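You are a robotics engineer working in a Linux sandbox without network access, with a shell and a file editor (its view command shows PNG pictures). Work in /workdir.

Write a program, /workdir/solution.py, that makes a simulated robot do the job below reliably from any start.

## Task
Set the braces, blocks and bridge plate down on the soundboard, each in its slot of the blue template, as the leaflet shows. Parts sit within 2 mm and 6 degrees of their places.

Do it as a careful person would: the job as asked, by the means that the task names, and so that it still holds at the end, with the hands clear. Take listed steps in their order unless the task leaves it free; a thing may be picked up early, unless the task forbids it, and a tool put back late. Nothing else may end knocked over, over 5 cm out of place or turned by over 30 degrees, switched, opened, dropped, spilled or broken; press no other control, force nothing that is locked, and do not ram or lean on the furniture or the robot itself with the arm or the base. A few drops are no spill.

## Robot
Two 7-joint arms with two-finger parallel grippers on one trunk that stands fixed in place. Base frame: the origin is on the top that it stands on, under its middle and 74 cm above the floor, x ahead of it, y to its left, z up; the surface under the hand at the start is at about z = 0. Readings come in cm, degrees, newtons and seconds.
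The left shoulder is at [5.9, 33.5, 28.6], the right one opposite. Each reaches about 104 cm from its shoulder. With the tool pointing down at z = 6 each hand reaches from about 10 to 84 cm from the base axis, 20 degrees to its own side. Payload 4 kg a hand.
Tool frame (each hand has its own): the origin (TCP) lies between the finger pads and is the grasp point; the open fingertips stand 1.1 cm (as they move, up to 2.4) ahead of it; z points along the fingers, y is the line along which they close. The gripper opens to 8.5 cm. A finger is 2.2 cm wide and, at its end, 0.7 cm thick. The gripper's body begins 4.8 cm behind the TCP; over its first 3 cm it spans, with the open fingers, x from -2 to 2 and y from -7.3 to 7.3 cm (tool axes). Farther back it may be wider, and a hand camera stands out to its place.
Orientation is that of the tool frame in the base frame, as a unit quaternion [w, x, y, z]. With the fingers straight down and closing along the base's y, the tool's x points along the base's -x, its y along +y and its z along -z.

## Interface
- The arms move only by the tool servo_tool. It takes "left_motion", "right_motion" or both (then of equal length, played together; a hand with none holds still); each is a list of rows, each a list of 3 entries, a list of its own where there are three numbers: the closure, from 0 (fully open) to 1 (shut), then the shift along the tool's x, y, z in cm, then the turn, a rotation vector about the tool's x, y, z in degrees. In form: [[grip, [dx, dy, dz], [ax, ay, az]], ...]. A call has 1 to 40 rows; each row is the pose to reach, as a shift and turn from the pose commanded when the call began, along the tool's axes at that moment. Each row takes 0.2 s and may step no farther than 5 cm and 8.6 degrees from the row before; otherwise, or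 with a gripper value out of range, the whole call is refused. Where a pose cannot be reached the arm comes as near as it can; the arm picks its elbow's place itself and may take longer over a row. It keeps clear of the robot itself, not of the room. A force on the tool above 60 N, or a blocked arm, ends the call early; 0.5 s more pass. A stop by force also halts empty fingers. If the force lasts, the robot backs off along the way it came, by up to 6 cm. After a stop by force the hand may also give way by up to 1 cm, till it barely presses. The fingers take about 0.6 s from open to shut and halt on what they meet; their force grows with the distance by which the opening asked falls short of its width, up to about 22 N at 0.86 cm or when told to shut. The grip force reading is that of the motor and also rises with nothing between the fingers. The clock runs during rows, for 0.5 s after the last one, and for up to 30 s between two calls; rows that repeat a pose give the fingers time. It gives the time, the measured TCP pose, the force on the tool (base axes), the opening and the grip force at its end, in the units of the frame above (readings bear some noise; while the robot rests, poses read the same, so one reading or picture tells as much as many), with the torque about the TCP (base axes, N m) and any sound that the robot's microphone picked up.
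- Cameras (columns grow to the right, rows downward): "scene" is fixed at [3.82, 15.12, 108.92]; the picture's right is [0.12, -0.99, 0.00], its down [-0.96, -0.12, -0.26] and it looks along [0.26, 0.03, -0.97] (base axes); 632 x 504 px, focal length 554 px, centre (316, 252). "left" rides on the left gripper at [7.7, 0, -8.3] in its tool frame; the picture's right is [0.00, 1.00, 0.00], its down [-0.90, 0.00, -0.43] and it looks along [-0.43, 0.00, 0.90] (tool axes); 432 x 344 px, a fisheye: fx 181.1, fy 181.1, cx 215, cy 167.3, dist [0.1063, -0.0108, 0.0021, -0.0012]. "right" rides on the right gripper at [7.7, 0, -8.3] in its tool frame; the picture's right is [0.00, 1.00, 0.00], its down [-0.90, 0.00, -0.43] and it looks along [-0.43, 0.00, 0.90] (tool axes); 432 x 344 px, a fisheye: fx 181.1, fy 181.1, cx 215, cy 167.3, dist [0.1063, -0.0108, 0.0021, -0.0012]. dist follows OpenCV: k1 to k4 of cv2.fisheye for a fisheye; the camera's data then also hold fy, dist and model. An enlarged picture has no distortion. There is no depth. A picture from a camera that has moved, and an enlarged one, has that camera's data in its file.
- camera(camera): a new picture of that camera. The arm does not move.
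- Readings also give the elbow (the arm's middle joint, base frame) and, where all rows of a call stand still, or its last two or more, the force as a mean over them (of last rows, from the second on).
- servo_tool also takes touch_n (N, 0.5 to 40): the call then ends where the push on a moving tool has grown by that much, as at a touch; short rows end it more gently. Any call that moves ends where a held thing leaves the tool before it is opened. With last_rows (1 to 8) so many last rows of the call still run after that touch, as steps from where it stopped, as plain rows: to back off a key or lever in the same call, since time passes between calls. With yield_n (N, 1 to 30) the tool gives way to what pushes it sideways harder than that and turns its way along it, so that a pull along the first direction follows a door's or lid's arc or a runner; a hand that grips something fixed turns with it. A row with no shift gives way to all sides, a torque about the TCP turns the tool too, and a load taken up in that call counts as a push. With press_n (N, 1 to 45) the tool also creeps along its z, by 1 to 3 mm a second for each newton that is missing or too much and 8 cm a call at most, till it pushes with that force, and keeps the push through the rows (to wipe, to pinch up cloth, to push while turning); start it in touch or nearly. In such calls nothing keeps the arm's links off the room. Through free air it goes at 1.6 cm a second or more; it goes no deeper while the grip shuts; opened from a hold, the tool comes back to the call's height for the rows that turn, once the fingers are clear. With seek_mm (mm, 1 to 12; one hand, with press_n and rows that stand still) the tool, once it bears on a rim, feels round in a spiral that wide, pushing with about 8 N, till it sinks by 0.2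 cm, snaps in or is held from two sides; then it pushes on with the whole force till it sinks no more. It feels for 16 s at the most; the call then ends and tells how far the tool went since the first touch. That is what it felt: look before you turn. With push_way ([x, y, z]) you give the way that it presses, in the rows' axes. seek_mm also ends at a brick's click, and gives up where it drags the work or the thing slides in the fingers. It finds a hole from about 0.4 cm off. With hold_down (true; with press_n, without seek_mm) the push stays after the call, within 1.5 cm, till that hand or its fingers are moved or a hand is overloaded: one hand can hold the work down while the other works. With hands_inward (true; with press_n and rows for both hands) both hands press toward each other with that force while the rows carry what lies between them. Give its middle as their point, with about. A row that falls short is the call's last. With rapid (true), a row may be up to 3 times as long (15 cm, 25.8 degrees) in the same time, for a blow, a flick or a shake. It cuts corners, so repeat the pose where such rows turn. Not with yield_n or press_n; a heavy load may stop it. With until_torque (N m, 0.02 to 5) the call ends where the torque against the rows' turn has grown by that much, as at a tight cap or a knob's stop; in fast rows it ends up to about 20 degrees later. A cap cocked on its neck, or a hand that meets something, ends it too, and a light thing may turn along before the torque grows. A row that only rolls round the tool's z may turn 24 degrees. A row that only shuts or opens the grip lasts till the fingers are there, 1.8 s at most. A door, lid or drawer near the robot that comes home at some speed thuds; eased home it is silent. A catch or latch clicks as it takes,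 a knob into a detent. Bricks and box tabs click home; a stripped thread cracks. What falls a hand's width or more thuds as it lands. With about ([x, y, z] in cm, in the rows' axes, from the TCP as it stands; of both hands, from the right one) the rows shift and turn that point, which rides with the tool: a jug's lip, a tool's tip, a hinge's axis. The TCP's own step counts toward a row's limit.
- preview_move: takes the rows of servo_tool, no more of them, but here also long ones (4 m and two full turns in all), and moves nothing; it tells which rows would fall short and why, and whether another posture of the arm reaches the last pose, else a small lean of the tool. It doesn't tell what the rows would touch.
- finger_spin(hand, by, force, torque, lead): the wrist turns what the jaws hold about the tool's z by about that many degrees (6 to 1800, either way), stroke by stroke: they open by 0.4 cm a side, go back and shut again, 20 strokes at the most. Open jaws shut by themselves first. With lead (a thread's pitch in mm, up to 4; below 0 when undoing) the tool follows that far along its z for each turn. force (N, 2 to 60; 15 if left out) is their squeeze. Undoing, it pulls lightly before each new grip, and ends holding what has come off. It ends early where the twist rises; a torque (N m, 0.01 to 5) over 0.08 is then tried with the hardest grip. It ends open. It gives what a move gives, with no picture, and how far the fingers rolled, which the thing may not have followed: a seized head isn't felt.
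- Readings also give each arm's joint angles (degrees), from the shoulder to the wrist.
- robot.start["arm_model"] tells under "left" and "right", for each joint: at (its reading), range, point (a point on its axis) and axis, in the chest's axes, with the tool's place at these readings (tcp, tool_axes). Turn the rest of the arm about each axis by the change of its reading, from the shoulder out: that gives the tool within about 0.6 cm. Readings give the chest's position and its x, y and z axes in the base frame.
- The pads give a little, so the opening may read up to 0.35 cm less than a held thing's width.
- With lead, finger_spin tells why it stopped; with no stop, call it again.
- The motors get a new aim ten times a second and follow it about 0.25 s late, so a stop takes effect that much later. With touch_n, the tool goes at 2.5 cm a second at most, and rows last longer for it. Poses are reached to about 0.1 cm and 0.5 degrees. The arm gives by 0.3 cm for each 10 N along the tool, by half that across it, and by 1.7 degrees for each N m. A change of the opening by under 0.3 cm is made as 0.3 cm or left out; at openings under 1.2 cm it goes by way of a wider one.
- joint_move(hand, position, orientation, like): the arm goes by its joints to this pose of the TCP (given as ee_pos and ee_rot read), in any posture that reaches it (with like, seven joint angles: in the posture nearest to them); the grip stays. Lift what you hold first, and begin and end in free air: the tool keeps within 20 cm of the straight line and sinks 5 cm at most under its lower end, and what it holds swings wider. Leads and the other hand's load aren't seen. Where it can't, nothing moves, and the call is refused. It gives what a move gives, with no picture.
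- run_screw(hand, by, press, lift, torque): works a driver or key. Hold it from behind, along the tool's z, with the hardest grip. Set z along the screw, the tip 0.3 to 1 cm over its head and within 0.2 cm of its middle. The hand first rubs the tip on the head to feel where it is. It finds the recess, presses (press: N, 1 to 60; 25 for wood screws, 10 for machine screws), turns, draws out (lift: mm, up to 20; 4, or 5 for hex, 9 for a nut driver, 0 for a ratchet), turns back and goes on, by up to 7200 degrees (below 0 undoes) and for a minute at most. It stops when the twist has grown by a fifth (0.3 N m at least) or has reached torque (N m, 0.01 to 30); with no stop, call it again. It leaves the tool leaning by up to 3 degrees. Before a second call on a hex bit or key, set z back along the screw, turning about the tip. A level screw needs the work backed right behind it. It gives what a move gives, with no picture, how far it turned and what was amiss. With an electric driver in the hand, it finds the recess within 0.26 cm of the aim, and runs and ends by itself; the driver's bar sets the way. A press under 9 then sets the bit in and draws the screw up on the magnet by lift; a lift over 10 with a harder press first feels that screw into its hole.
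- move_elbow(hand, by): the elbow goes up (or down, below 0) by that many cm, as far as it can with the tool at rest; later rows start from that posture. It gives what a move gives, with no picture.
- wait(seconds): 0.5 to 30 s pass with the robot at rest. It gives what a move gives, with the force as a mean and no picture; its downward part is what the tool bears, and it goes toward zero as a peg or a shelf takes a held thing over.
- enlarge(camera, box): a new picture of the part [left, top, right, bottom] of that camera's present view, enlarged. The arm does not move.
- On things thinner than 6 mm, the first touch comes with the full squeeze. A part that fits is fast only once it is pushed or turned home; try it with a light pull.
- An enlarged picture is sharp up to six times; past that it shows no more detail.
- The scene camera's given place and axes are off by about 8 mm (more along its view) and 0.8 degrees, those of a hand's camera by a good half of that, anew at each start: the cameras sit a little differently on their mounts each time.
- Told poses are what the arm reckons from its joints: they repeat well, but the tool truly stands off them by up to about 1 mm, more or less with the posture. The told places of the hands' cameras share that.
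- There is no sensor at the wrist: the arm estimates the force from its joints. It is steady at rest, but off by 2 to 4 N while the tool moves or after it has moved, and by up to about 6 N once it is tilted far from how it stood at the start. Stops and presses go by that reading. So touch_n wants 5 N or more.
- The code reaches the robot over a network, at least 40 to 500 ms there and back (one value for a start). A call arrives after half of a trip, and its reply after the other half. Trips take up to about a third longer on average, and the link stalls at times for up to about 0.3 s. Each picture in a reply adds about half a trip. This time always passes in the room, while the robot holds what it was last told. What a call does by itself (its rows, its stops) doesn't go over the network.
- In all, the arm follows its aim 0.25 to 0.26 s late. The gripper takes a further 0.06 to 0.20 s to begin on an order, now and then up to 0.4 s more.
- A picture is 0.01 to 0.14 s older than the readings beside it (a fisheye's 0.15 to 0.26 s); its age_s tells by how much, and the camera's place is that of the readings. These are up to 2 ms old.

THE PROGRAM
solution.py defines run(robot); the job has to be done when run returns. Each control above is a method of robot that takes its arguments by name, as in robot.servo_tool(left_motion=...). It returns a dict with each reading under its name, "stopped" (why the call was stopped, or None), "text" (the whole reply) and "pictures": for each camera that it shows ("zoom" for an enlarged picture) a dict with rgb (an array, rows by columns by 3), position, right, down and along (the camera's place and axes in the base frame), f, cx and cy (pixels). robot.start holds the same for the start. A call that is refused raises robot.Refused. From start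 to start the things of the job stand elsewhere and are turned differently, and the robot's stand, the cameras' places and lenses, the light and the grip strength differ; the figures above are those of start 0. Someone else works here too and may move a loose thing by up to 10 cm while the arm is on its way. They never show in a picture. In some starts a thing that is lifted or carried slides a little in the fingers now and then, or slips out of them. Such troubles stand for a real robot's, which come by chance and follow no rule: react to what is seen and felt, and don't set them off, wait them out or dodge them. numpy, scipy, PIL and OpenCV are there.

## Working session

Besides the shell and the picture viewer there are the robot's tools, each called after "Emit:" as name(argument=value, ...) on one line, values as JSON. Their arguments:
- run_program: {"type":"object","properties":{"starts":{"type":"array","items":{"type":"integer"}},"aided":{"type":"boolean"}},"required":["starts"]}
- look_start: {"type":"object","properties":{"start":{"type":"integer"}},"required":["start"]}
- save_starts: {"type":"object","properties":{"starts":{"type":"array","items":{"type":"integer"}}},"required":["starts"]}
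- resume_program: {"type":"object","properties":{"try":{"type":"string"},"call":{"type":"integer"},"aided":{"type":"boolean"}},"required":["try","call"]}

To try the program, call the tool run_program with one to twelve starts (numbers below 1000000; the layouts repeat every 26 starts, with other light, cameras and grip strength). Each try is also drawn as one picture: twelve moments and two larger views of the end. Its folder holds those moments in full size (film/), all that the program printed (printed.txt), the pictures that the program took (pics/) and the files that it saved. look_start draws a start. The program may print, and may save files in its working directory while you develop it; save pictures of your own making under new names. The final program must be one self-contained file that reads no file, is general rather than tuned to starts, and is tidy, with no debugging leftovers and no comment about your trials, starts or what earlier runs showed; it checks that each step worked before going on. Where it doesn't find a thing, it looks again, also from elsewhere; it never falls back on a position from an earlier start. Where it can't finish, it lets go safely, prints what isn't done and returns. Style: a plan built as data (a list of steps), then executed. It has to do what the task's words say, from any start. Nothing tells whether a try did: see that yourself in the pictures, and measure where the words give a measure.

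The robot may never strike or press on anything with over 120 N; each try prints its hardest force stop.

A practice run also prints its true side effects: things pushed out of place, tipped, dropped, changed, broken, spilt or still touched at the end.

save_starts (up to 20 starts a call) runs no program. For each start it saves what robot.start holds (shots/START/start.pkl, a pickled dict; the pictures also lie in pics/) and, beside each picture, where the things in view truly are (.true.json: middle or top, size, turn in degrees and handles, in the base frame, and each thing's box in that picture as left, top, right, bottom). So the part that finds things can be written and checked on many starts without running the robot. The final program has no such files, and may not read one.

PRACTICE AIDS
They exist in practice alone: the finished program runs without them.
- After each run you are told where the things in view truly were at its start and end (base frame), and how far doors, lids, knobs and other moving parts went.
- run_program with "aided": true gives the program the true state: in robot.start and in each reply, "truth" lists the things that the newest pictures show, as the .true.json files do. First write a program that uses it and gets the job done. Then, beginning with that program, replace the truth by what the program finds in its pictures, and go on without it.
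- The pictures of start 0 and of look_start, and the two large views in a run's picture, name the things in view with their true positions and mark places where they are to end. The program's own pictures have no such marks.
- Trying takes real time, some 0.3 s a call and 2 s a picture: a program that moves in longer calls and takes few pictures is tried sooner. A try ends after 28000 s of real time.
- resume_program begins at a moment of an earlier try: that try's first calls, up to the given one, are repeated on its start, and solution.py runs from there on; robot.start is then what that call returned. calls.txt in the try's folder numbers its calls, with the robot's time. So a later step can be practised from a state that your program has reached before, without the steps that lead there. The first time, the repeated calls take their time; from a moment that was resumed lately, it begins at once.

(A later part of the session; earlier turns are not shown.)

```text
88 [ 26. -38.  34.] 14 0.3s  hints [[43.0, -54.0], [31.0, -56.0], [30.0, -53.0], [28.0, -53.0], [26.0, -51.0], [41.0, -27.0], [-9.0, -15.0]]
91 [ 44. -38.  34.] 14 1.0s  hints [[25.0, -39.0], [31.0, -39.0], [72.0, -39.0], [24.0, -39.0], [24.0, -37.0], [46.0, -54.0], [43.0, -54.0], [67.0, -48.0], [44.0, -43.0], [29.0, -39.0], [69.0, -38.0], [67.0, -34.0]]
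95 [  8. -48.  33.] 14 0.5s  hints [[23.0, -39.0], [28.0, -39.0], [42.0, -43.0], [43.0, -63.0], [43.0, -56.0]]
99 [ 62. -39.  34.] 14 0.5s  hints [[61.0, -53.0], [61.0, -38.0], [31.0, -39.0], [25.0, -39.0], [48.0, -51.0], [46.0, -54.0], [43.0, -54.0], [44.0, -42.0], [36.0, -48.0], [36.0, -36.0]]
102 [ 26. -56.  34.] 14 0.2s  hints [[24.0, -43.0], [43.0, -66.0], [40.0, -71.0], [41.0, -66.0], [43.0, -53.0], [60.0, -62.0], [60.0, -51.0]]
105 [ 44. -56.  34.] 14 1.4s  hints [[71.0, -44.0], [25.0, -39.0], [42.0, -66.0], [45.0, -70.0], [67.0, -69.0], [68.0, -60.0], [58.0, -62.0], [46.0, -53.0], [43.0, -53.0], [68.0, -44.0], [44.0, -41.0], [29.0, -38.0], [68.0, -32.0]]
108 [ 62. -57.  34.] 14 0.7s  hints [[29.0, -64.0], [61.0, -44.0], [61.0, -28.0], [56.0, -72.0], [48.0, -65.0], [43.0, -66.0], [56.0, -62.0], [38.0, -70.0], [38.0, -67.0], [60.0, -56.0], [44.0, -64.0], [39.0, -64.0], [46.0, -54.0], [62.0, -43.0], [43.0, -53.0], [36.0, -52.0], [30.0, -57.0], [27.0, -51.0], [44.0, -41.0], [60.0, -
112 [  8. -56.  34.] 14 0.5s  hints [[23.0, -39.0], [28.0, -39.0], [35.0, -66.0], [42.0, -67.0], [44.0, -42.0]]
117 [38.  4. 30.] 14 0.2s  hints [[47.0, -10.0], [59.0, -5.0]]
120 [56.  4. 30.] 14 0.3s  hints [[60.0, -1.0], [64.0, -8.0], [47.0, -4.0], [64.0, -2.0], [65.0, 4.0], [66.0, 21.0]]
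125 [39. 22. 30.] 14 0.3s  hints [[7.0, 26.0]]
128 [57. 22. 30.] 14 0.3s  hints [[64.0, 12.0], [56.0, 6.0]]
131 [ 39. -14.  30.] 14 0.1s  hints [[24.0, -34.0], [47.0, -12.0]]
134 [ 57. -14.  30.] 14 0.7s  hints [[60.0, 4.0], [70.0, -26.0], [66.0, -19.0], [65.0, -18.0], [62.0, 8.0], [63.0, -1.0], [58.0, -0.0], [58.0, -17.0], [57.0, -7.0], [40.0, -34.0]]
138 [21.  4. 30.] 14 0.1s  hints [[29.0, 3.0], [-11.0, 12.0], [-9.0, -13.0]]
141 [51.  4. 30.] 14 0.5s  hints [[69.0, 4.0], [62.0, 2.0], [58.0, 0.0], [68.0, 3.0], [59.0, -8.0], [58.0, -7.0], [46.0, -13.0], [68.0, 8.0], [58.0, 20.0]]
144 [51. 22. 30.] 14 0.1s  hints []
148 [ 21. -14.  30.] 14 0.1s  hints [[24.0, -34.0], [29.0, -34.0]]
151 [ 51. -14.  30.] 14 0.5s  hints [[67.0, -22.0], [58.0, -21.0], [67.0, -17.0], [62.0, 5.0], [44.0, -24.0], [59.0, -18.0], [58.0, -20.0], [70.0, -18.0], [67.0, -16.0], [58.0, -8.0], [59.0, -0.0], [66.0, -0.0], [58.0, 6.0]]
156 [ 39. -33.  30.] 14 0.4s  hints [[58.0, -38.0], [25.0, -38.0], [28.0, -65.0], [43.0, -21.0], [58.0, -39.0], [48.0, -44.0], [44.0, -42.0], [46.0, -52.0], [43.0, -53.0], [40.0, -61.0], [22.0, -51.0], [-9.0, -14.0]]
159 [ 57. -32.  30.] 14 0.6s  hints [[65.0, -43.0], [31.0, -38.0], [25.0, -39.0], [61.0, -7.0], [56.0, -8.0], [45.0, -17.0], [63.0, -55.0], [47.0, -59.0], [44.0, -41.0], [57.0, -58.0], [36.0, -37.0], [46.0, -52.0], [43.0, -52.0], [36.0, -49.0], [28.0, -50.0]]
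162 [ 20. -33.  30.] 14 0.1s  hints [[28.0, -46.0], [35.0, -37.0], [34.0, -28.0], [-11.0, -15.0]]
165 [ 50. -32.  30.] 14 0.6s  hints [[67.0, -41.0], [44.0, -42.0], [38.0, -44.0], [42.0, -21.0], [67.0, -13.0], [58.0, -3.0]]
168 [ 38. -50.  30.] 14 1.0s  hints [[28.0, -62.0], [32.0, -59.0], [25.0, -39.0], [24.0, -41.0], [24.0, -39.0], [24.0, -37.0], [43.0, -69.0], [42.0, -65.0], [30.0, -57.0], [45.0, -68.0], [45.0, -64.0], [43.0, -54.0], [47.0, -54.0], [44.0, -42.0], [58.0, -37.0]]
171 [ 56. -50.  30.] 14 1.0s  hints [[65.0, -63.0], [31.0, -39.0], [25.0, -37.0], [66.0, -30.0], [64.0, -62.0], [43.0, -61.0], [38.0, -63.0], [43.0, -54.0], [46.0, -54.0], [30.0, -48.0], [44.0, -42.0], [36.0, -40.0], [63.0, -31.0]]
175 [ 20. -50.  30.] 14 0.4s  hints [[23.0, -43.0], [23.0, -54.0], [43.0, -46.0], [39.0, -61.0], [43.0, -54.0]]
178 [ 50. -50.  30.] 14 0.8s  hints [[67.0, -62.0], [69.0, -63.0], [31.0, -37.0], [42.0, -62.0], [58.0, -63.0], [46.0, -54.0], [43.0, -54.0], [71.0, -46.0], [43.0, -42.0], [30.0, -35.0], [66.0, -34.0]]
181 [ 38. -68.  30.] 14 0.6s  hints [[25.0, -40.0], [30.0, -43.0], [43.0, -67.0], [22.0, -52.0], [26.0, -53.0], [40.0, -69.0], [31.0, -56.0], [44.0, -63.0], [41.0, -62.0], [45.0, -44.0], [59.0, -70.0], [43.0, -54.0], [75.0, -65.0], [59.0, -50.0]]
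185 [ 56. -68.  30.] 14 0.7s  hints [[25.0, -40.0], [31.0, -42.0], [63.0, -70.0], [42.0, -66.0], [40.0, -69.0], [40.0, -67.0], [45.0, -65.0], [27.0, -52.0], [46.0, -53.0], [43.0, -53.0], [36.0, -50.0], [46.0, -40.0], [63.0, -39.0], [66.0, -36.0]]
189 [ 20. -68.  30.] 14 0.3s  hints [[24.0, -43.0], [29.0, -43.0], [35.0, -58.0], [43.0, -53.0], [44.0, -44.0]]
193 [ 50. -69.  30.] 14 0.6s  hints [[69.0, -53.0], [30.0, -43.0], [42.0, -67.0], [58.0, -70.0], [68.0, -70.0], [69.0, -66.0], [40.0, -65.0], [45.0, -65.0], [46.0, -53.0], [43.0, -53.0], [30.0, -49.0], [44.0, -41.0]]
200 [54. 30. 18.] 14 0.1s  hints []
```

```bash
cd /workdir; wc -l src/*; ls dev runs
```

```text
  120 src/10_geometry.py
  188 src/20_model.py
  138 src/30_arm.py
  223 src/40_vision.py
  192 src/45_parts.py
  171 src/50_room.py
  132 src/60_hand.py
  162 src/70_grasp.py
  214 src/80_worker.py
  219 src/90_job.py
 1759 total
dev:
__pycache__
ba.py
boards.pkl
build.sh
devbuild.sh
kin.py
lg.py
logs.py
mont.py
offline.py
outline.py
outline2.py
ov.py
rect.py
side.py
survey_run.py
t_note.py
t_patch.py
t_plan.py
t_rec.py
t_seat.py
t_seat2.py
top.py
truth.pkl
v.sh
wrap.py

runs:
002_start1
004_start0
005_start0
006_start0
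007_start0
008_start0
009_start3
010_start0
010_start2
010_start3
011_start0
012_start0
013_start0
014_start0
015_start0
015_start1
015_start3
015_start5
```

```bash
cd /workdir; cat src/10_geometry* src/20_model* src/30_arm*
```

```text
"""Braces a guitar soundboard: every part goes into its slot of the blue template.

Lengths are in cm, angles in degrees; a pose is a 4 x 4 matrix in the base frame.
The hand cameras are calibrated on the template, the parts are found by colour and
measured by their edges, and each one is lined up with its slot as the camera sees both.
"""
import copy
import functools
import itertools
from collections import Counter
from dataclasses import dataclass, replace

import cv2
import numpy as np
from scipy.interpolate import CubicSpline
from scipy.spatial.distance import cdist
from scipy.spatial.transform import Rotation


# ---------------------------------------------------------------- geometry

def rot(turn):
    """The rotation matrix of a rotation vector."""
    return cv2.Rodrigues(np.radians(np.asarray(turn, float)))[0]


def turn_of(matrix):
    """The rotation vector of a rotation matrix or a pose."""
    return Rotation.from_matrix(matrix[:3, :3]).as_rotvec(degrees=True)


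def pose(shift=(0, 0, 0), turn=(0, 0, 0)):
    out = np.eye(4)
    out[:3, :3], out[:3, 3] = rot(turn), shift
    return out


def flat(x, y, z, yaw):
    return pose((x, y, z), (0, 0, yaw))


def from_axes(origin, axes):
    out = np.eye(4)
    out[:3, :3], out[:3, 3] = Rotation.from_matrix(np.transpose(axes)).as_matrix(), origin
    return out


def inv(frame):
    out = np.eye(4)
    out[:3, :3], out[:3, 3] = frame[:3, :3].T, -frame[:3, 3] @ frame[:3, :3]
    return out


def move(frame, points):
    return np.asarray(points) @ frame[:3, :3].T + frame[:3, 3]


def local(frame, points):
    return (np.asarray(points) - frame[:3, 3]) @ frame[:3, :3]


def shifted(frame, shift):
    return pose(shift) @ frame


def raised(frame, by):
    return shifted(frame, (0, 0, by))


def between(a, b, share):
    """The pose that far along the straight way from a to b."""
    step = inv(a) @ b
    return a @ pose(step[:3, 3] * share, turn_of(step) * share)


def heading(vector):
    return np.degrees(np.arctan2(vector[1], vector[0]))


def wrap(angle, period=360):
    return (angle + period / 2) % period - period / 2


def unit(vectors):
    return vectors / np.maximum(np.linalg.norm(vectors, axis=-1, keepdims=True), 1e-9)


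def gap_between(a, b):
    """How far two poses are apart: distance and angle."""
    return np.linalg.norm(a[:3, 3] - b[:3, 3]), np.linalg.norm(turn_of(inv(a) @ b))


def along_sides(polygon, spacing, margin):
    """Points on the sides of a closed polygon, clear of its corners, and the sides' directions."""
    points, ways = [], []
    for a, b in zip(polygon, np.roll(polygon, -1, axis=0)):
        length = np.linalg.norm(b - a)
        if length > 2 * margin:
            runs = np.linspace(margin, length - margin, max(3, int(length / spacing)))
            points += [a + unit(b - a) * run for run in runs]
            ways += [unit(b - a)] * len(runs)
    return np.array(points), np.array(ways)


def robust_fit(errors, start, spread, scale, rounds=4):
    """Gauss-Newton on errors(x), with outliers weighed down and a prior of `spread` about zero."""
    x = np.array(start, float)
    first = errors(x)
    slopes = np.array([(errors(x + 1e-4 * step) - first) / 1e-4 for step in np.eye(len(x))]).T
    prior = np.diag(1 / np.square(spread))
    for _ in range(rounds):
        miss = errors(x)
        weight = 1 / (scale ** 2 + miss ** 2)
        x -= np.linalg.solve(slopes.T @ (slopes * weight[:, None]) + prior,
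                             slopes.T @ (weight * miss) + prior @ x)
    return x


POINTING_DOWN = pose(turn=(0, 180, 0))
HALF_TURN = pose(turn=(0, 0, 180))


# ---------------------------------------------------------------- the parts and the template

BOARD_TOP = 1.2
TEMPLATE_TOP = 1.85
SLOT_DEPTH = 0.4
SLOT_PLAY = 0.05
NOTCH_X = 2.26
REST_SIZE = (4.4, 3.2, 0.8)


@dataclass(eq=False)
class Shape:
    """A kind of part. Its frame lies in the middle of the underside, with x along it and z up."""
    name: str
    corners: np.ndarray      # the first four go round the underside
    pale: bool               # spruce, or else a dark wood
    tip_height: float        # where the fingertips take it, over the underside
    reversible: bool = True  # fits its slot either way round
    notch_z: float = 0       # the height of the middle of its notch, which lies at NOTCH_X

    def size(self):
        return np.ptp(self.corners, axis=0)


def rectangle(length, width, z):
    return np.array([(x * length / 2, y * width / 2, z) for x, y in ((-1, -1), (1, -1), (1, 1), (-1, 1))])


def cuboid(length, width, height):
    return np.vstack([rectangle(length, width, 0), rectangle(length, width, height)])


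def brace(name, length, width, height, notch_z=0):
    ridge = rectangle(length - 2 * min(0.22 * length, 3.5), width, height)
    return Shape(name, np.vstack([cuboid(length, width, 0.6), ridge]), True, 0.6, not notch_z, notch_z)


PLATE = Shape("bridge plate", np.array([(x, y, z) for z in (0, 0.5) for x, y in
                                        ((-2.8, -1.2), (2.8, -1.2), (5.2, 1.2), (-5.2, 1.2))]),
              pale=False, tip_height=0.12, reversible=False)
SHORT_BRACE = brace("short brace", 3.4, 0.6, 1.3)
WIDE_BRACE = brace("wide cross brace", 23.8, 0.9, 1.5, notch_z=1.1)
SLIM_BRACE = brace("slim cross brace", 23.8, 0.7, 1.5, notch_z=0.35)
LONG_TONE_BAR = brace("long tone bar", 13.26, 0.6, 1.4)
SHORT_TONE_BAR = brace("short tone bar", 10.0, 0.6, 1.4)
TRANSVERSE_BAR = brace("transverse bar", 15.6, 0.9, 1.7)
TAIL_BLOCK = Shape("tail block", cuboid(3.8, 1.4, 5), pale=False, tip_height=2.2)
NECK_BLOCK = Shape("neck block", cuboid(4.6, 2.6, 5), pale=False, tip_height=2.2)


@dataclass(eq=False)
class Step:
    """A part and its slot. The template's frame lies on top at the crossing, x toward the neck."""
    shape: Shape
    x: float
    y: float
    yaw: float

    @property
    def seat(self):
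        return flat(self.x, self.y, -SLOT_DEPTH, self.yaw)

    @property
    def rim(self):
        corners = self.shape.corners[:4]
        ahead, behind = (unit(np.roll(corners, by, axis=0) - corners) for by in (-1, 1))
        outward = -(ahead + behind) / np.cross(ahead, behind)[:, 2:]
        return move(raised(self.seat, SLOT_DEPTH), corners + SLOT_PLAY * outward)


# In the order of the leaflet.
PLAN = [
    Step(PLATE, -5.407, 0, 90),
    Step(SHORT_BRACE, 8.06, 4.16, 0),
    Step(SHORT_BRACE, 8.06, -4.16, 0),
    Step(SHORT_BRACE, -2.024, 5.99, 45),
    Step(SHORT_BRACE, -4.726, 8.694, 45),
    Step(SHORT_BRACE, -2.024, -5.99, -45),
    Step(SHORT_BRACE, -4.726, -8.694, -45),
    Step(WIDE_BRACE, -1.6, -1.6, 45),
    Step(SLIM_BRACE, -1.6, 1.6, -45),
    Step(LONG_TONE_BAR, -9.71, 0.5, 101.31),
    Step(SHORT_TONE_BAR, -12.51, -1.3, 101.53),
    Step(TRANSVERSE_BAR, 10.915, 0, 90),
    Step(TAIL_BLOCK, -15.815, 0, 90),
    Step(NECK_BLOCK, 14.12, 0, 90),
]

# The board, and on it the two bouts of the soundboard: the middle of the underside, and the size.
BOARD = [(pose((x, 0, -TEMPLATE_TOP)), size) for x, size in
         ((-0.5, (37, 28, BOARD_TOP)), (-8.5, (18.6, 25.8, TEMPLATE_TOP)), (8, (17.2, 19.8, TEMPLATE_TOP)))]
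HALF_OUTLINE = [(16.3, 0), (16.04, 4.18), (14.13, 8.11), (9.36, 9.51), (3.91, 8.44), (-0.29, 9.32),
                (-3.97, 11.41), (-7.17, 12.47), (-10.8, 12.33), (-14.56, 10.15), (-16.89, 5.51), (-17.51, 0)]


def template_outline():
    """Clockwise, so that the blue lies to the right of it, as of the slots' rims."""
    knots = [(x, -y, 0) for x, y in HALF_OUTLINE] + [(x, y, 0) for x, y in HALF_OUTLINE[-2::-1]]
    curve = CubicSpline(np.linspace(0, 1, len(knots)), knots, bc_type="periodic")
    return curve(np.linspace(0, 1, 240, endpoint=False))


OUTLINE = template_outline()
SOUNDHOLE = np.array([move(flat(5.91, 0, 0, angle), (3.1, 0, 0)) for angle in range(0, 360, 8)])


def template_edges():
    """Points on the edges of the blue, and the edges' directions."""
    runs = [along_sides(step.rim, 0.22, 0.18) for step in PLAN]
    runs += [(curve, unit(np.roll(curve, -1, axis=0) - np.roll(curve, 1, axis=0)))
             for curve in (OUTLINE, SOUNDHOLE)]
    points, ways = (np.vstack(column) for column in zip(*runs))
    off_crossing = np.linalg.norm(points, axis=1) > 0.9
    return points[off_crossing], ways[off_crossing]


TEMPLATE_EDGES = template_edges()


def template_map(filled, cleared, wider=0):
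    """A function that tells which points lie over an area of the template's plane, drawn from polygons."""
    area = np.zeros((800, 800), np.uint8)
    for polygons, value in ((filled, 1), (cleared, 0)):
        for polygon in polygons:
            cv2.fillPoly(area, [(polygon[:, :2] * 20 + 400).round().astype(np.int32)], value)
    area = cv2.distanceTransform(1 - area, cv2.DIST_L2, 3) <= wider * 20

    def covers(points):
        columns, rows = np.moveaxis((points[..., :2] * 20 + 400).round().clip(0, 799).astype(int), -1, 0)
        return area[rows, columns]

    return covers


on_blue = template_map([OUTLINE], [SOUNDHOLE] + [step.rim for step in PLAN])
on_soundboard = template_map([OUTLINE], [SOUNDHOLE], wider=0.4)
on_board = template_map([move(BOARD[0][0], rectangle(*BOARD[0][1]))], [])


@dataclass(eq=False)
class Stance:
    """A way in which a shape can lie on a level surface."""
    shape: Shape
    frame: np.ndarray  # of the part, over the middle of the face that it lies on
    standing: bool

    def size(self):
        return np.ptp(move(self.frame, self.shape.corners), axis=0)


@functools.cache
def stances_of(shape):
    """Standing first, then fallen."""
    length, width, height = shape.size
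    fallen = [pose((0, height / 2, width / 2), (90, 0, 0)), pose((-height / 2, 0, length / 2), (0, 90, 0))]
    return [Stance(shape, pose(), True)] + [Stance(shape, frame, False)
                                            for frame in fallen[:0 if shape is PLATE else 1 if shape.pale else 2]]


def standing(shape):
    return stances_of(shape)[0]


@dataclass(eq=False)
class Part:
    stance: Stance
    foot: np.ndarray            # the middle of the face that it lies on
    facing_known: bool = False  # of a cross brace: its notch has been seen

    @property
    def shape(self):
        return self.stance.shape

    @property
    def frame(self):
        return self.foot @ self.stance.frame

    @property
    def corners(self):
        return move(self.frame, self.shape.corners)

    @property
    def middle(self):
        return move(self.foot, (0, 0, self.stance.size[2] / 2))


# ---------------------------------------------------------------- the robot's shape

FULL_OPENING = 8.5
PAD_WIDTH = 2.2
LENS = np.array((7.7, 0, -8.3))
PARKING = np.array((0, -20, 0, 75, 0, 90, 0.0))  # high over its own foot, out of the other arm's way


def tip_reach(opening):
    """How far the fingertips stand ahead of the TCP: they swing on a parallel linkage."""
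    return np.sqrt(5.715 ** 2 - (opening / 2 - 0.49) ** 2) - 3.265


def beads(a, b, radius, spacing=None):
    """Spheres (x, y, z, radius) along a line."""
    count = int(np.linalg.norm(np.subtract(b, a)) / (spacing or radius * 0.7)) + 2
    return np.c_[np.linspace(a, b, count), np.full(count, radius)]


def placed(frames, spheres):
    """The spheres, riding on one pose or on each of many."""
    centres = spheres[:, :3] @ np.swapaxes(frames[..., :3, :3], -1, -2) + frames[..., None, :3, 3]
    return np.concatenate([centres, np.broadcast_to(spheres[:, 3:], centres[..., :1].shape)], axis=-1)


def lowest(spheres):
    return (spheres[:, 2] - spheres[:, 3]).min()


@functools.cache
def hand_shape(opening):
    """Spheres that fill the gripper and its cameras, in the tool frame."""
    half, tip = opening / 2, tip_reach(opening)
    swing = np.arcsin(3.76 / 5.715) - np.arcsin((half - 0.49) / 5.715) - np.radians(6.8)
    knuckle = (3.06 + 3.17 * np.cos(swing), -8.35 + 3.17 * np.sin(swing))
    joint = (half + 2.55, tip - 5.1)
    finger = [beads((-1.05, half + out, tip - up), (1.05, half + out, tip - up), 0.05, 0.6)
              for up in (0.05, 0.6, 1.2, 1.8) for out in (0.05, 0.68 + 0.3 * up)]
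    for x in (-0.6, 0.6):
        finger += [beads((x, half + 0.8, tip - 2.6), (x, *joint), 0.8, 0.8),
                   beads((x, *joint), (x, *knuckle), 0.85, 0.8),
                   beads((x, *knuckle), (x, 3.06, -8.35), 0.8, 1.2),
                   beads((2 * x, half + 0.8, tip - 3.6), (2 * x, 1.3, -7.7), 0.8, 1.5)]
    finger = np.vstack(finger)
    return np.vstack([finger, finger * (1, -1, 1, 1),
                      beads((0, -1.8, -6.8), (0, 1.8, -6.8), 2.0),
                      beads((0, 0, -10.5), (0, 0, -17), 4.0),
                      beads((5.3, -2.8, -15.1), (5.3, 2.8, -15.1), 2.1),
                      beads((4.0, 0, -11.5), (7.0, 0, -10.5), 1.2),
                      [(8.7, 0, -10, 2.3)]])


def loaded_hand(opening, shape, held):
    """The spheres of the gripper, and points along the edges of the part that it holds at the pose `held`."""
    points = np.vstack([along_sides(ring, 1.0, 0)[0] for ring in (shape.corners[:4], shape.corners[-4:])])
    return np.vstack([hand_shape(round(opening, 1)), np.c_[move(held, points), np.zeros(len(points))]])


HAND_ROUGHLY = np.array([(0, 0, -1, 4.5), (0, -4, -6, 4), (0, 4, -6, 4), (2, 0, -14, 6.5), (8, 0, -10, 3)])
CAMERA_POST = np.vstack([beads((0, 0, 0), (0, 0, 8), 5.2, 2), beads((0, 0, 12), (-22, 0, 100), 3.0, 3),
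                         beads((-10, -1.5, 12), (6.6, -1.5, 12), 1.8, 2), beads((-10, 1.5, 12), (6.6, 1.5, 12), 1.8, 2)])


class Chain:
    """The joints of one arm."""

    def __init__(self, model, chest):
        self.zero = np.array(model["at"], float)
        self.points = move(chest, model["point"])
        self.axes = unit(np.array(model["axis"]) @ chest[:3, :3].T)
        self.tool = chest @ from_axes(model["tcp"], model["tool_axes"])
        self.range = np.array(model["range"], float)
        self.handy_range = (np.maximum(self.range[:, 0] + 3, (-180, -60, -120, 30, -120, -20, -180)),
                            self.range[:, 1] - 3)
        self.shoulder = np.r_[self.points[0, :2], self.points[1, 2]]
        self.upper, self.fore = (np.linalg.norm(self.points[a] - self.points[a + 2]) for a in (1, 3))
        self.hand = np.linalg.norm(self.tool[:3, 3] - self.points[5])
        foot = self.shoulder * (1, 1, 0)
        self.column = np.vstack([beads(foot, foot + (0, 0, 17), 4.8, 1.7),
                                 beads(foot - (1.5, 0, 0), foot - (1.5, 0, -9), 4.2, 3),
                                 beads(foot + (0, 0, 21), self.shoulder, 6.0)])

    def forward(self, angles):
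        """The tool's pose, and a point and the axis of each joint; for one posture or many."""
        turns = np.subtract(angles, self.zero)[..., None] * self.axes
        links = np.zeros(turns.shape[:-1] + (4, 4))
        links[..., :3, :3] = Rotation.from_rotvec(turns.reshape(-1, 3), True).as_matrix().reshape(turns.shape + (3,))
        links[..., :3, 3] = self.points - (links[..., :3, :3] @ self.points[..., None])[..., 0]
        links[..., 3, 3] = 1
        for joint in range(1, 7):
            links[..., joint, :, :] = links[..., joint - 1, :, :] @ links[..., joint, :, :]
        points = (links[..., :3, :3] @ self.points[..., None])[..., 0] + links[..., :3, 3]
        return links[..., 6, :, :] @ self.tool, points, (links[..., :3, :3] @ self.axes[..., None])[..., 0]

    def slack(self, angles):
        """The least distance of a joint from the end of its range."""
        return min((angles - self.range[:, 0]).min(), (self.range[:, 1] - angles).min())

    def follow(self, goal, angles):
        """The posture next to `angles`, with the same swivel, that puts the tool at `goal`; or None."""
        angles, free = np.array(angles, float), [0, 1, 3, 4, 5, 6]
        for _ in range(15):
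            tool, points, axes = self.forward(angles)
            miss = np.r_[goal[:3, 3] - tool[:3, 3], np.radians(turn_of(goal @ inv(tool))) * 30]
            if np.linalg.norm(miss) < 0.03:
                return angles
            slopes = np.c_[np.cross(axes, tool[:3, 3] - points), axes * 30].T[:, free]
            step = np.degrees(slopes.T @ np.linalg.solve(slopes @ slopes.T + np.eye(6), miss))
            angles[free] += step * min(1, 30 / abs(step).max())
        return None

    def posture(self, goal, swivel=0):
        """An elbow-up posture for `goal`, well within the joints' ranges; or None."""
        reach = goal[:3, 3] - self.hand * goal[:3, 2] - self.shoulder
        span = np.linalg.norm(reach)
        cosine = (span ** 2 - self.upper ** 2 - self.fore ** 2) / (2 * self.upper * self.fore)
        if not np.cos(np.radians(self.range[3, 1] - 2)) < cosine < 0.96:
            return None
        bend = np.degrees(np.arccos(cosine))
        lift = np.degrees(np.arcsin(reach[2] / span) + np.arccos(
            (span ** 2 + self.upper ** 2 - self.fore ** 2) / (2 * span * self.upper)))
        angles = np.array([heading(reach) * self.axes[0, 2], 90 - lift, swivel, bend, 0, 90 + lift - bend, 0])
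        tool, _, axes = self.forward(angles)
        angles[6] = heading((inv(tool) @ goal)[:2, 0]) * np.sign(axes[6] @ tool[:3, 2])
        angles = self.follow(goal, angles)
        return None if angles is None or self.slack(wrap(angles)) < 3 else wrap(angles)

    def body(self, angles, riding):
        """Spheres of the upper arm, forearm and wrist, and of what rides on the tool, for each posture."""
        tools, points, _ = self.forward(np.atleast_2d(angles))
        links = []
        for a, b, shares, radius in ((1, 3, np.linspace(0.5, 1, 5), 6.3), (3, 5, np.linspace(0, 1, 8), 5.0),
                                     (5, 6, np.linspace(0, 1, 7), 4.3)):
            centres = points[:, a, None] + shares[:, None] * (points[:, b] - points[:, a])[:, None]
            links.append(np.dstack([centres, np.full(centres.shape[:2], radius)]))
        return np.concatenate(links + [placed(tools, riding)], axis=1)
```

```bash
cd /workdir; cat src/40_vision* src/45_parts*
```

```text
# ---------------------------------------------------------------- pictures

TABLE_COLOUR = np.float32((1.27, 1, 0.75))


class Camera:
    """How a camera truly sits against its told pose, and its colour cast."""

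    def __init__(self, picture):
        self.offset = np.eye(4)
        rgb = cv2.blur(picture["rgb"], (5, 5)).reshape(-1, 3).astype(np.float32)
        red, green, blue = rgb.T
        wood = rgb[(red > 60) & (red < 245) & (red > 1.35 * blue) & (red > 1.15 * green)]
        cast = np.median(wood / wood[:, 1:2], axis=0) if len(wood) > 200 else TABLE_COLOUR
        self.gains = TABLE_COLOUR / cast


class View:
    """A hand's picture, with its colour cast taken out."""

    def __init__(self, picture, camera, tool):
        self.picture, self.camera, self.tool = picture, camera, tool
        self.told = from_axes(move(tool, LENS), [picture["right"], picture["down"], picture["along"]])
        self.rgb = cv2.GaussianBlur(picture["rgb"] * camera.gains, (0, 0), 0.6)
        self.hidden = None  # the mask of what the robot hides

    @property
    def eye(self):
        return self.told @ self.camera.offset

    def pixels(self, rays):
        """Where points in the camera's frame show."""
        lens = self.picture
        if lens.get("model") == "fisheye":
            side = np.linalg.norm(rays[..., :2], axis=-1, keepdims=True) + 1e-9
            angle = np.arctan2(side, rays[..., 2:])
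            offsets = rays[..., :2] / side * angle * np.polyval([*lens["dist"][::-1], 1], angle ** 2)
        else:
            offsets = rays[..., :2] / np.maximum(rays[..., 2:], 1e-3)
        return offsets * lens["f"] + (lens["cx"], lens["cy"])

    def project(self, points):
        return self.pixels(local(self.eye, points))

    def rays(self, pixels):
        """The directions in which an enlarged picture's pixels look."""
        offsets = (pixels - (self.picture["cx"], self.picture["cy"])) / self.picture["f"]
        return unit(offsets @ self.eye[:3, :2].T + self.eye[:3, 2])

    def on_plane(self, pixels, z):
        rays = self.rays(pixels)
        return self.eye[:3, 3] + rays * ((z - self.eye[2, 3]) / np.minimum(rays[..., 2:], -0.05))

    def grain(self, point):
        """The size of a pixel at that point."""
        return np.maximum(local(self.eye, point)[..., 2], 1) / self.picture["f"]

    def outline(self, corners):
        """The outline of a convex solid, clockwise in the picture."""
        return cv2.convexHull(self.project(corners).astype(np.float32))[:, 0]

    def cover(self, solids):
        """The mask of convex solids, each given by its corners."""
        mask = np.zeros(self.rgb.shape[:2], np.uint8)
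        for corners in solids:
            if local(self.eye, corners)[:, 2].max() > 1:
                cv2.fillConvexPoly(mask, (self.outline(corners).clip(-1e5, 1e5) * 8).astype(np.int32), 1, shift=3)
        return mask

    def behind(self, spheres):
        """The mask of what spheres hide."""
        height, width = self.rgb.shape[:2]
        rays = self.rays(np.dstack(np.meshgrid(np.arange(1.5, width, 4), np.arange(1.5, height, 4))))
        centres, radii = spheres[:, :3] - self.eye[:3, 3], spheres[:, 3] + 0.15
        grazing = (centres ** 2).sum(axis=1) - radii ** 2
        hit = (rays @ centres[grazing > 1].T > np.sqrt(grazing[grazing > 1])).any(axis=-1)
        return cv2.resize(cv2.dilate(hit.astype(np.uint8), None), (width, height), interpolation=cv2.INTER_NEAREST)

    def spared(self, mask, points):
        """Which points show outside the mask."""
        pixels = self.project(points)
        columns, rows = np.moveaxis(pixels.round().clip(0, np.subtract(mask.shape[::-1], 1)).astype(int), -1, 0)
        return self.holds(pixels) & (mask[rows, columns] == 0)

    def sees_well(self, point):
        """Whether the camera is near enough to a point, and steeply enough over it, to measure a part there."""
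        way = self.eye[:3, 3] - point
        return np.linalg.norm(way) < min(45, 1.5 * way[2])

    def holds(self, pixels):
        return ((pixels > 1) & (pixels < np.subtract(self.rgb.shape[1::-1], 2))).all(axis=-1)

    def colours(self, pixels):
        """The colours at a 2D array of pixels; black outside the picture."""
        return cv2.remap(self.rgb, pixels.clip(-9, 9999).astype(np.float32), None, cv2.INTER_LINEAR)


def is_blue(rgb):
    return (rgb[..., 2] > 1.08 * rgb[..., 0] + 3) & (rgb[..., 1] > rgb[..., 0])


def is_wood(rgb):
    return rgb[..., 0] > 1.25 * rgb[..., 2] + 6


def blueness(rgb):
    """About zero on all woods."""
    return rgb[..., 2] - 0.62 * rgb[..., 0]


def paleness(rgb):
    """Zero on the table, also in shade or glare; above on spruce, below on the dark woods."""
    return rgb @ np.float32((-0.47, 1, -0.54)) / (rgb.mean(axis=-1) + 10)


def floor_grid(cell, z=0.0):
    """Points on a level plane over all of the table that can be reached; x by rows, y by columns."""
    x, y = np.meshgrid(np.arange(-25, 95, cell), np.arange(-75, 110, cell), indexing="ij")
    return np.dstack([x, y, np.full_like(x, z)])


@dataclass
class Edges:
    """Points of a model, and where across its edges a view shows them."""
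    view: View
    points: np.ndarray
    pixels: np.ndarray
    normals: np.ndarray  # in cm a pixel

    def errors(self, frame, eye):
        return ((self.view.pixels(local(eye, move(frame, self.points))) - self.pixels) * self.normals).sum(axis=1)


def trace(view, frame, points, ways, reach, tone, accept):
    """Looks for edges within `reach`: the tone steps up to the right of their ways.

    accept(inner, outer) judges the colours on both sides.
    """
    if not len(points):
        return Edges(view, points, points[:, :2], points[:, :2])
    pixels, scale = view.project(move(frame, points)), 1 / view.grain(move(frame, points))
    along = unit(view.project(move(frame, points + 0.01 * ways)) - pixels)
    across = along[:, ::-1] * (-1, 1)
    steps = np.linspace(-1, 1, 33)
    spans = np.maximum(reach * scale, 3.5)
    lines = pixels[:, None] + (across * spans[:, None])[:, None] * steps[:, None]
    colours = np.mean([view.colours(lines + along[:, None] * side) for side in (-1, 0, 1)], axis=0)
    tones = tone(colours)
    rise = tones - (tones[:, :5].mean(axis=1) + tones[:, -5:].mean(axis=1))[:, None] / 2
    last = np.minimum(32 - np.argmax(rise[:, ::-1] < 0, axis=1), 31)
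    low, high = (rise[np.arange(len(rise)), last + by] for by in (0, 1))
    found = steps[last] - low / np.maximum(high - low, 1e-6) / 16
    good = (view.holds(lines).all(axis=1) & (abs(found) < 0.75)
            & accept(colours[:, :5].mean(axis=1), colours[:, -5:].mean(axis=1)))
    return Edges(view, points[good], (pixels + across * (found * spans)[:, None])[good],
                 (across / scale[:, None])[good])


def wood_on_blue(inner, outer):
    return is_blue(outer) & ((blueness(inner) < 0.3 * blueness(outer)) | (inner[..., 0] > inner[..., 2] + 10))


def grown(mask, by):
    return cv2.dilate(mask, None, iterations=by)


# ---------------------------------------------------------------- seeing the template

def spot_template(views):
    """The template's rough pose, from the pattern of blue and wood; None where no view shows it."""
    cell, half = 0.4, 56
    grid = floor_grid(cell, TEMPLATE_TOP)
    pattern = np.zeros((2 * half + 1, 2 * half + 1), np.float32)
    cells = [(curve[:, 1::-1] / cell + half).round().astype(np.int32)
             for curve in [OUTLINE * 1.1, OUTLINE, SOUNDHOLE] + [step.rim for step in PLAN]]
    for index, polygon in enumerate(cells):
        cv2.fillPoly(pattern, [polygon], 1 if index == 1 else -2)
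    pattern /= abs(pattern).sum()
    best = 0.3, None
    for view in views:
        colours = view.colours(view.project(grid))
        seen = is_blue(colours).astype(np.float32) - is_wood(colours)
        for yaw in range(0, 360, 3):
            turned = cv2.warpAffine(pattern, cv2.getRotationMatrix2D((half, half), yaw, 1), pattern.shape)
            _, score, _, (column, row) = cv2.minMaxLoc(cv2.matchTemplate(seen, turned, cv2.TM_CCORR))
            if score > best[0]:
                best = score, flat(*grid[row + half, column + half], yaw)
    return best[1]


def trace_template(view, template, reach, hidden):
    points, ways = TEMPLATE_EDGES
    free = view.spared(hidden, move(template, points))
    return trace(view, template, points[free], ways[free], reach, blueness, wood_on_blue)


def calibrate(views, template, solids):
    """Fits the camera's offset and the template's pose to views from several sides.

    Returns that pose, or None where the views do not agree.
    """
    camera = views[0].camera
    spread = np.r_[[0.4] * 3, [0.5] * 3, 2, 2, 4, ([0.04] * 3 + [0.08] * 3) * len(views)]
    x = np.zeros(len(spread))

    def frames(x):
        return [pose(own[:3]) @ template @ flat(x[6], x[7], 0, x[8]) @ pose(turn=own[3:])
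                for own in x[9:].reshape(-1, 6)]

    def errors(x):
        return np.concatenate([edges.errors(frame, edges.view.told @ pose(x[:3], x[3:6]))
                               for edges, frame in zip(traced, frames(x))])

    for reach in (1.2, 0.8, 0.5, 0.3, 0.25):
        camera.offset = pose(x[:3], x[3:6])
        traced = [trace_template(view, frame, reach, grown(view.hidden | view.cover(solids), 4))
                  for view, frame in zip(views, frames(x))]
        x = robust_fit(errors, x, spread, reach / 10)
    camera.offset = pose(x[:3], x[3:6])
    agree = np.median(abs(errors(x))) < 0.03 and min(len(edges.points) for edges in traced) > 80
    return template @ flat(x[6], x[7], 0, x[8]) if agree else None


# ---------------------------------------------------------------- seeing the loose parts

STANCES = [stance for shape in dict.fromkeys(step.shape for step in PLAN) if shape is not SLIM_BRACE
           for stance in stances_of(shape)]


class Patch:
    """Pixels of pale or of dark wood in a view, within the mask `clear` where such wood would show."""

    def __init__(self, view, pale, mask, clear):
        self.view, self.pale, self.mask, self.clear = view, pale, mask & clear, clear

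    def pixels(self):
        return np.argwhere(self.mask)[:, ::-1]

    def rim(self):
        return np.argwhere(grown(1 - self.mask, 1) & self.mask & ~grown(1 - self.clear, 2))[:, ::-1]

    def without(self, mask):
        return Patch(self.view, self.pale, self.mask, self.clear & (1 - mask))

    def pieces(self, bridging):
        """Its connected pieces; gaps of twice `bridging` pixels, and narrow strips out of sight, do not part them."""
        joined = grown(self.mask, bridging) | (grown(self.mask, 4 * bridging) & (1 - self.clear))
        labels = cv2.connectedComponents(joined)[1] * self.mask
        return [Patch(self.view, self.pale, np.uint8(labels == label), self.clear)
                for label in np.flatnonzero(np.bincount(labels.ravel()) > 40) if label]

    def at(self, part):
        """The pieces of it that overlap the part."""
        labels = cv2.connectedComponents(self.mask)[1]
        met = labels[(self.view.cover([part.corners]) & self.mask) > 0]
        return Patch(self.view, self.pale, np.uint8(np.isin(labels, np.unique(met))), self.clear)

    def in_sight(self, part, beyond=0):
        """Which points along the part, and that far beyond its ends, could show."""
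        runs = np.linspace(-1, 1, 21) * (part.stance.size[0] / 2 + beyond)
        return self.view.spared(1 - self.clear, part.middle + np.outer(runs, part.foot[:3, 0]))

    def overlap(self, part):
        """The share that the patch and the part's outline have in common."""
        model = self.view.cover([part.corners]) & self.clear
        return cv2.countNonZero(model & self.mask) / max(cv2.countNonZero(model | self.mask), 1)

    def match(self, part):
        """The overlap, less a toll on the widest gap between the outlines, which tells slender parts apart."""
        if not self.pale:
            return self.overlap(part) - 0.14
        model = self.view.cover([part.corners]) & self.clear
        gap = max(cv2.distanceTransform(1 - a, cv2.DIST_L2, 3)[b > 0].max(initial=0)
                  for a, b in ((model, self.mask), (self.mask, model)))
        return self.overlap(part) - 0.7 * max(0, gap - 1.5) * self.view.grain(part.middle)

    def slid(self, part):
        """The part, slid and turned on the level till its outline lies on the patch's."""
        def foot(x):
            middle = part.middle * (1, 1, 0)
            return flat(*(middle + (x[0], x[1], 0)), x[2]) @ shifted(part.foot, -middle)

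        def errors(x):
            polygon = self.view.outline(move(foot(x), corners))
            normals = unit(np.roll(polygon, -1, axis=0) - polygon)[:, ::-1] * (1, -1)
            return (rim @ normals.T - (polygon * normals).sum(axis=1)).max(axis=1)

        rim, corners, x = self.rim[::len(self.rim) // 300 + 1], local(part.foot, part.corners), np.zeros(3)
        for scale in (4, 2, 1, 1):
            x = robust_fit(errors, x, (2, 2, 20), scale, rounds=2)
        return replace(part, foot=foot(x))

    def fitted(self, part, rested):
        """The part where it explains the patch, resting on what lies under it there."""
        for _ in range(2):
            part = self.slid(part)
            resting, sight = rested(part), self.view.eye[:3, 3] - part.middle
            rise = resting.middle[2] - part.middle[2]
            if abs(rise) < 0.05:
                return resting
            part = replace(resting, foot=shifted(resting.foot, sight * (1, 1, 0) * rise / sight[2]))
        return self.slid(part)

    def guesses(self, stance):
        """The two likeliest ways in which a shape in that stance could make the patch."""
        spots = self.view.on_plane(self.pixels[::3], stance.size[2] / 2 + 0.4)[:, :2]
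        axes = np.linalg.eigh(np.cov(spots.T))[1]
        runs = spots @ axes
        middle = axes @ (runs.min(axis=0) + runs.max(axis=0)) / 2
        length = stance.size.max()
        if not 0.7 * length < np.ptp(runs[:, 1]) < 1.15 * length + (1 if self.pale else 3):
            return []
        turns = (0, 180) if length > 6 or self.pale else range(0, 180, 15)
        parts = [Part(stance, flat(*middle, 0.4, heading(axes[:, 1]) + turn)) for turn in turns]
        return sorted(parts, key=self.overlap)[-2:]

    def recognised(self, rested):
        """The part that explains the patch, with both its ends in sight; or None."""
        def merit(part):
            shown = self.in_sight(part, beyond=0.7 if self.pale else 0)
            sighted = shown[0] and shown[-1] and shown.mean() > 0.6
            return self.match(part) - 0.05 * (not part.stance.standing) if sighted else 0

        if len(self.rim) < 12:
            return None
        parts = [self.fitted(guess, rested) for stance in STANCES if stance.shape.pale == self.pale
                 for guess in self.guesses(stance)]
        best = max(parts, key=merit, default=None)
        return best if best and merit(best) > 0.68 else None


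def woods(view, template):
    """All the pale and all the dark wood that a view shows, apart from the table's and the board's own."""
    hidden, pixels = view.hidden, np.dstack(np.meshgrid(*map(np.arange, view.rgb.shape[1::-1])))
    top, low = (local(template, view.on_plane(pixels, z)) for z in (TEMPLATE_TOP, BOARD_TOP))
    blue = on_blue(top)
    spruce = grown(np.uint8((on_soundboard(top) | on_soundboard(low)) & ~blue), 2)
    board = grown(view.cover([move(template @ BOARD[0][0], cuboid(*BOARD[0][1]))]), 2) > 0
    tone = cv2.GaussianBlur(paleness(view.rgb), (0, 0), 0.5)
    plain = is_wood(view.rgb) & (hidden == 0) & (spruce == 0)
    table_tone, board_tone = (np.median(np.r_[tone[zone & plain & (abs(tone - usual) < 0.025)], [usual] * 3000])
                              for zone, usual in ((~board, 0), (board, 0.032)))
    limit = np.where(blue, 0.01, np.where(board, board_tone + 0.019, table_tone + 0.027))
    woody = view.rgb[..., 0] > 1.1 * view.rgb[..., 2] + 1
    pale, dark = (cv2.morphologyEx(cv2.medianBlur(np.uint8(mask & woody), 3), cv2.MORPH_CLOSE, None)
                  for mask in (tone > limit, tone < table_tone - 0.028))
    return Patch(view, True, pale, 1 - (hidden | spruce)), Patch(view, False, dark, 1 - hidden)


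def notch_evidence(view, part):
    """How much more of the table than of spruce shows where the part should have its notch."""
    _, width, height = part.shape.size
    near = np.sign(local(part.frame, view.eye[:3, 3])[1]) * width / 2
    y, z = (near, 0.3) if part.shape.notch_z < height / 2 else (-near, 1.25)
    runs = np.linspace(-0.5, 0.5, 11)[:, None] + np.linspace(-0.2, 0.2, 5)
    tones = [paleness(view.colours(view.project(move(part.frame, np.dstack(
        [x + runs, np.full_like(runs, y), np.full_like(runs, z)])))).mean(axis=1)).min() for x in (NOTCH_X, -NOTCH_X)]
    return tones[1] - tones[0]


# ---------------------------------------------------------------- seeing a part over the template

def silhouette(view, frame, corners, spacing=0.12):
    """Points of a convex solid on its outline in the view, and the outline's directions there."""
    order = cv2.convexHull(view.project(move(frame, corners)).astype(np.float32), returnPoints=False)[:, 0]
    return along_sides(corners[order[::-1]], spacing, 0.1)


def fit_template(view, template, solids):
    """The template's pose as this view shows it; or None."""
    x, hidden = np.zeros(4), grown(view.hidden | view.cover(solids), 5)
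    for reach in (0.4, 0.25):
        edges = trace_template(view, template @ flat(*x), reach, hidden)
        if len(edges.points) < 30:
            return None
        x = robust_fit(lambda x: edges.errors(template @ flat(*x), view.eye), x, (0.3, 0.3, 0.05, 0.4), 0.03)
    return template @ flat(*x)


def fit_held(view, frame, shape):
    """The pose of a part that the fingers hold by its sides, as it shows against the blue; or None."""
    def slipped(x):
        return frame @ pose(x[:3], (0, x[3], x[4]))

    def errors(x):
        return edges.errors(slipped(x), view.eye)

    x = np.zeros(5)
    for reach in (0.6, 0.35, 0.2):
        edges = trace(view, slipped(x), *silhouette(view, slipped(x), shape.corners), reach, blueness, wood_on_blue)
        if len(edges.points) < 4:
            return None
        x = robust_fit(errors, x, (0.5, 0.05, 0.02, 0.5, 0.5), reach / 7)
    if abs(x[3]) < 1.5:
        x = robust_fit(errors, x, (0.5, 0.05, 0.02, 0.02, 0.5), reach / 7)
    return slipped(x) if np.median(abs(errors(x))) < 0.04 else None


def shows_seated(view, template, step, others):
    """Whether a view from the side shows the part's upper outline where it belongs; None if it cannot tell."""
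    seat, corners = template @ step.seat, step.shape.corners
    points, ways = silhouette(view, seat, np.vstack([local(step.seat, step.rim), corners[4:]]))
    eye, spots = local(template, view.eye[:3, 3]), move(step.seat, points)
    behind = eye + (spots - eye) * (eye[2] / (eye[2] - spots[:, 2:]))
    beyond = behind + 0.45 * unit((behind - eye) * (1, 1, 0))
    chosen = ((points[:, 2] > SLOT_DEPTH + 0.05) & on_blue(behind) & on_blue(beyond)
              & view.spared(grown(view.hidden | view.cover(others), 6), move(seat, points)))
    if chosen.sum() < 8:
        return None
    edges = trace(view, seat, points[chosen], ways[chosen], 0.25, blueness, wood_on_blue)
    return (abs(edges.errors(seat, view.eye)) < 0.09 + 0.5 * view.grain(seat[:3, 3])).sum() > 0.65 * chosen.sum()
```

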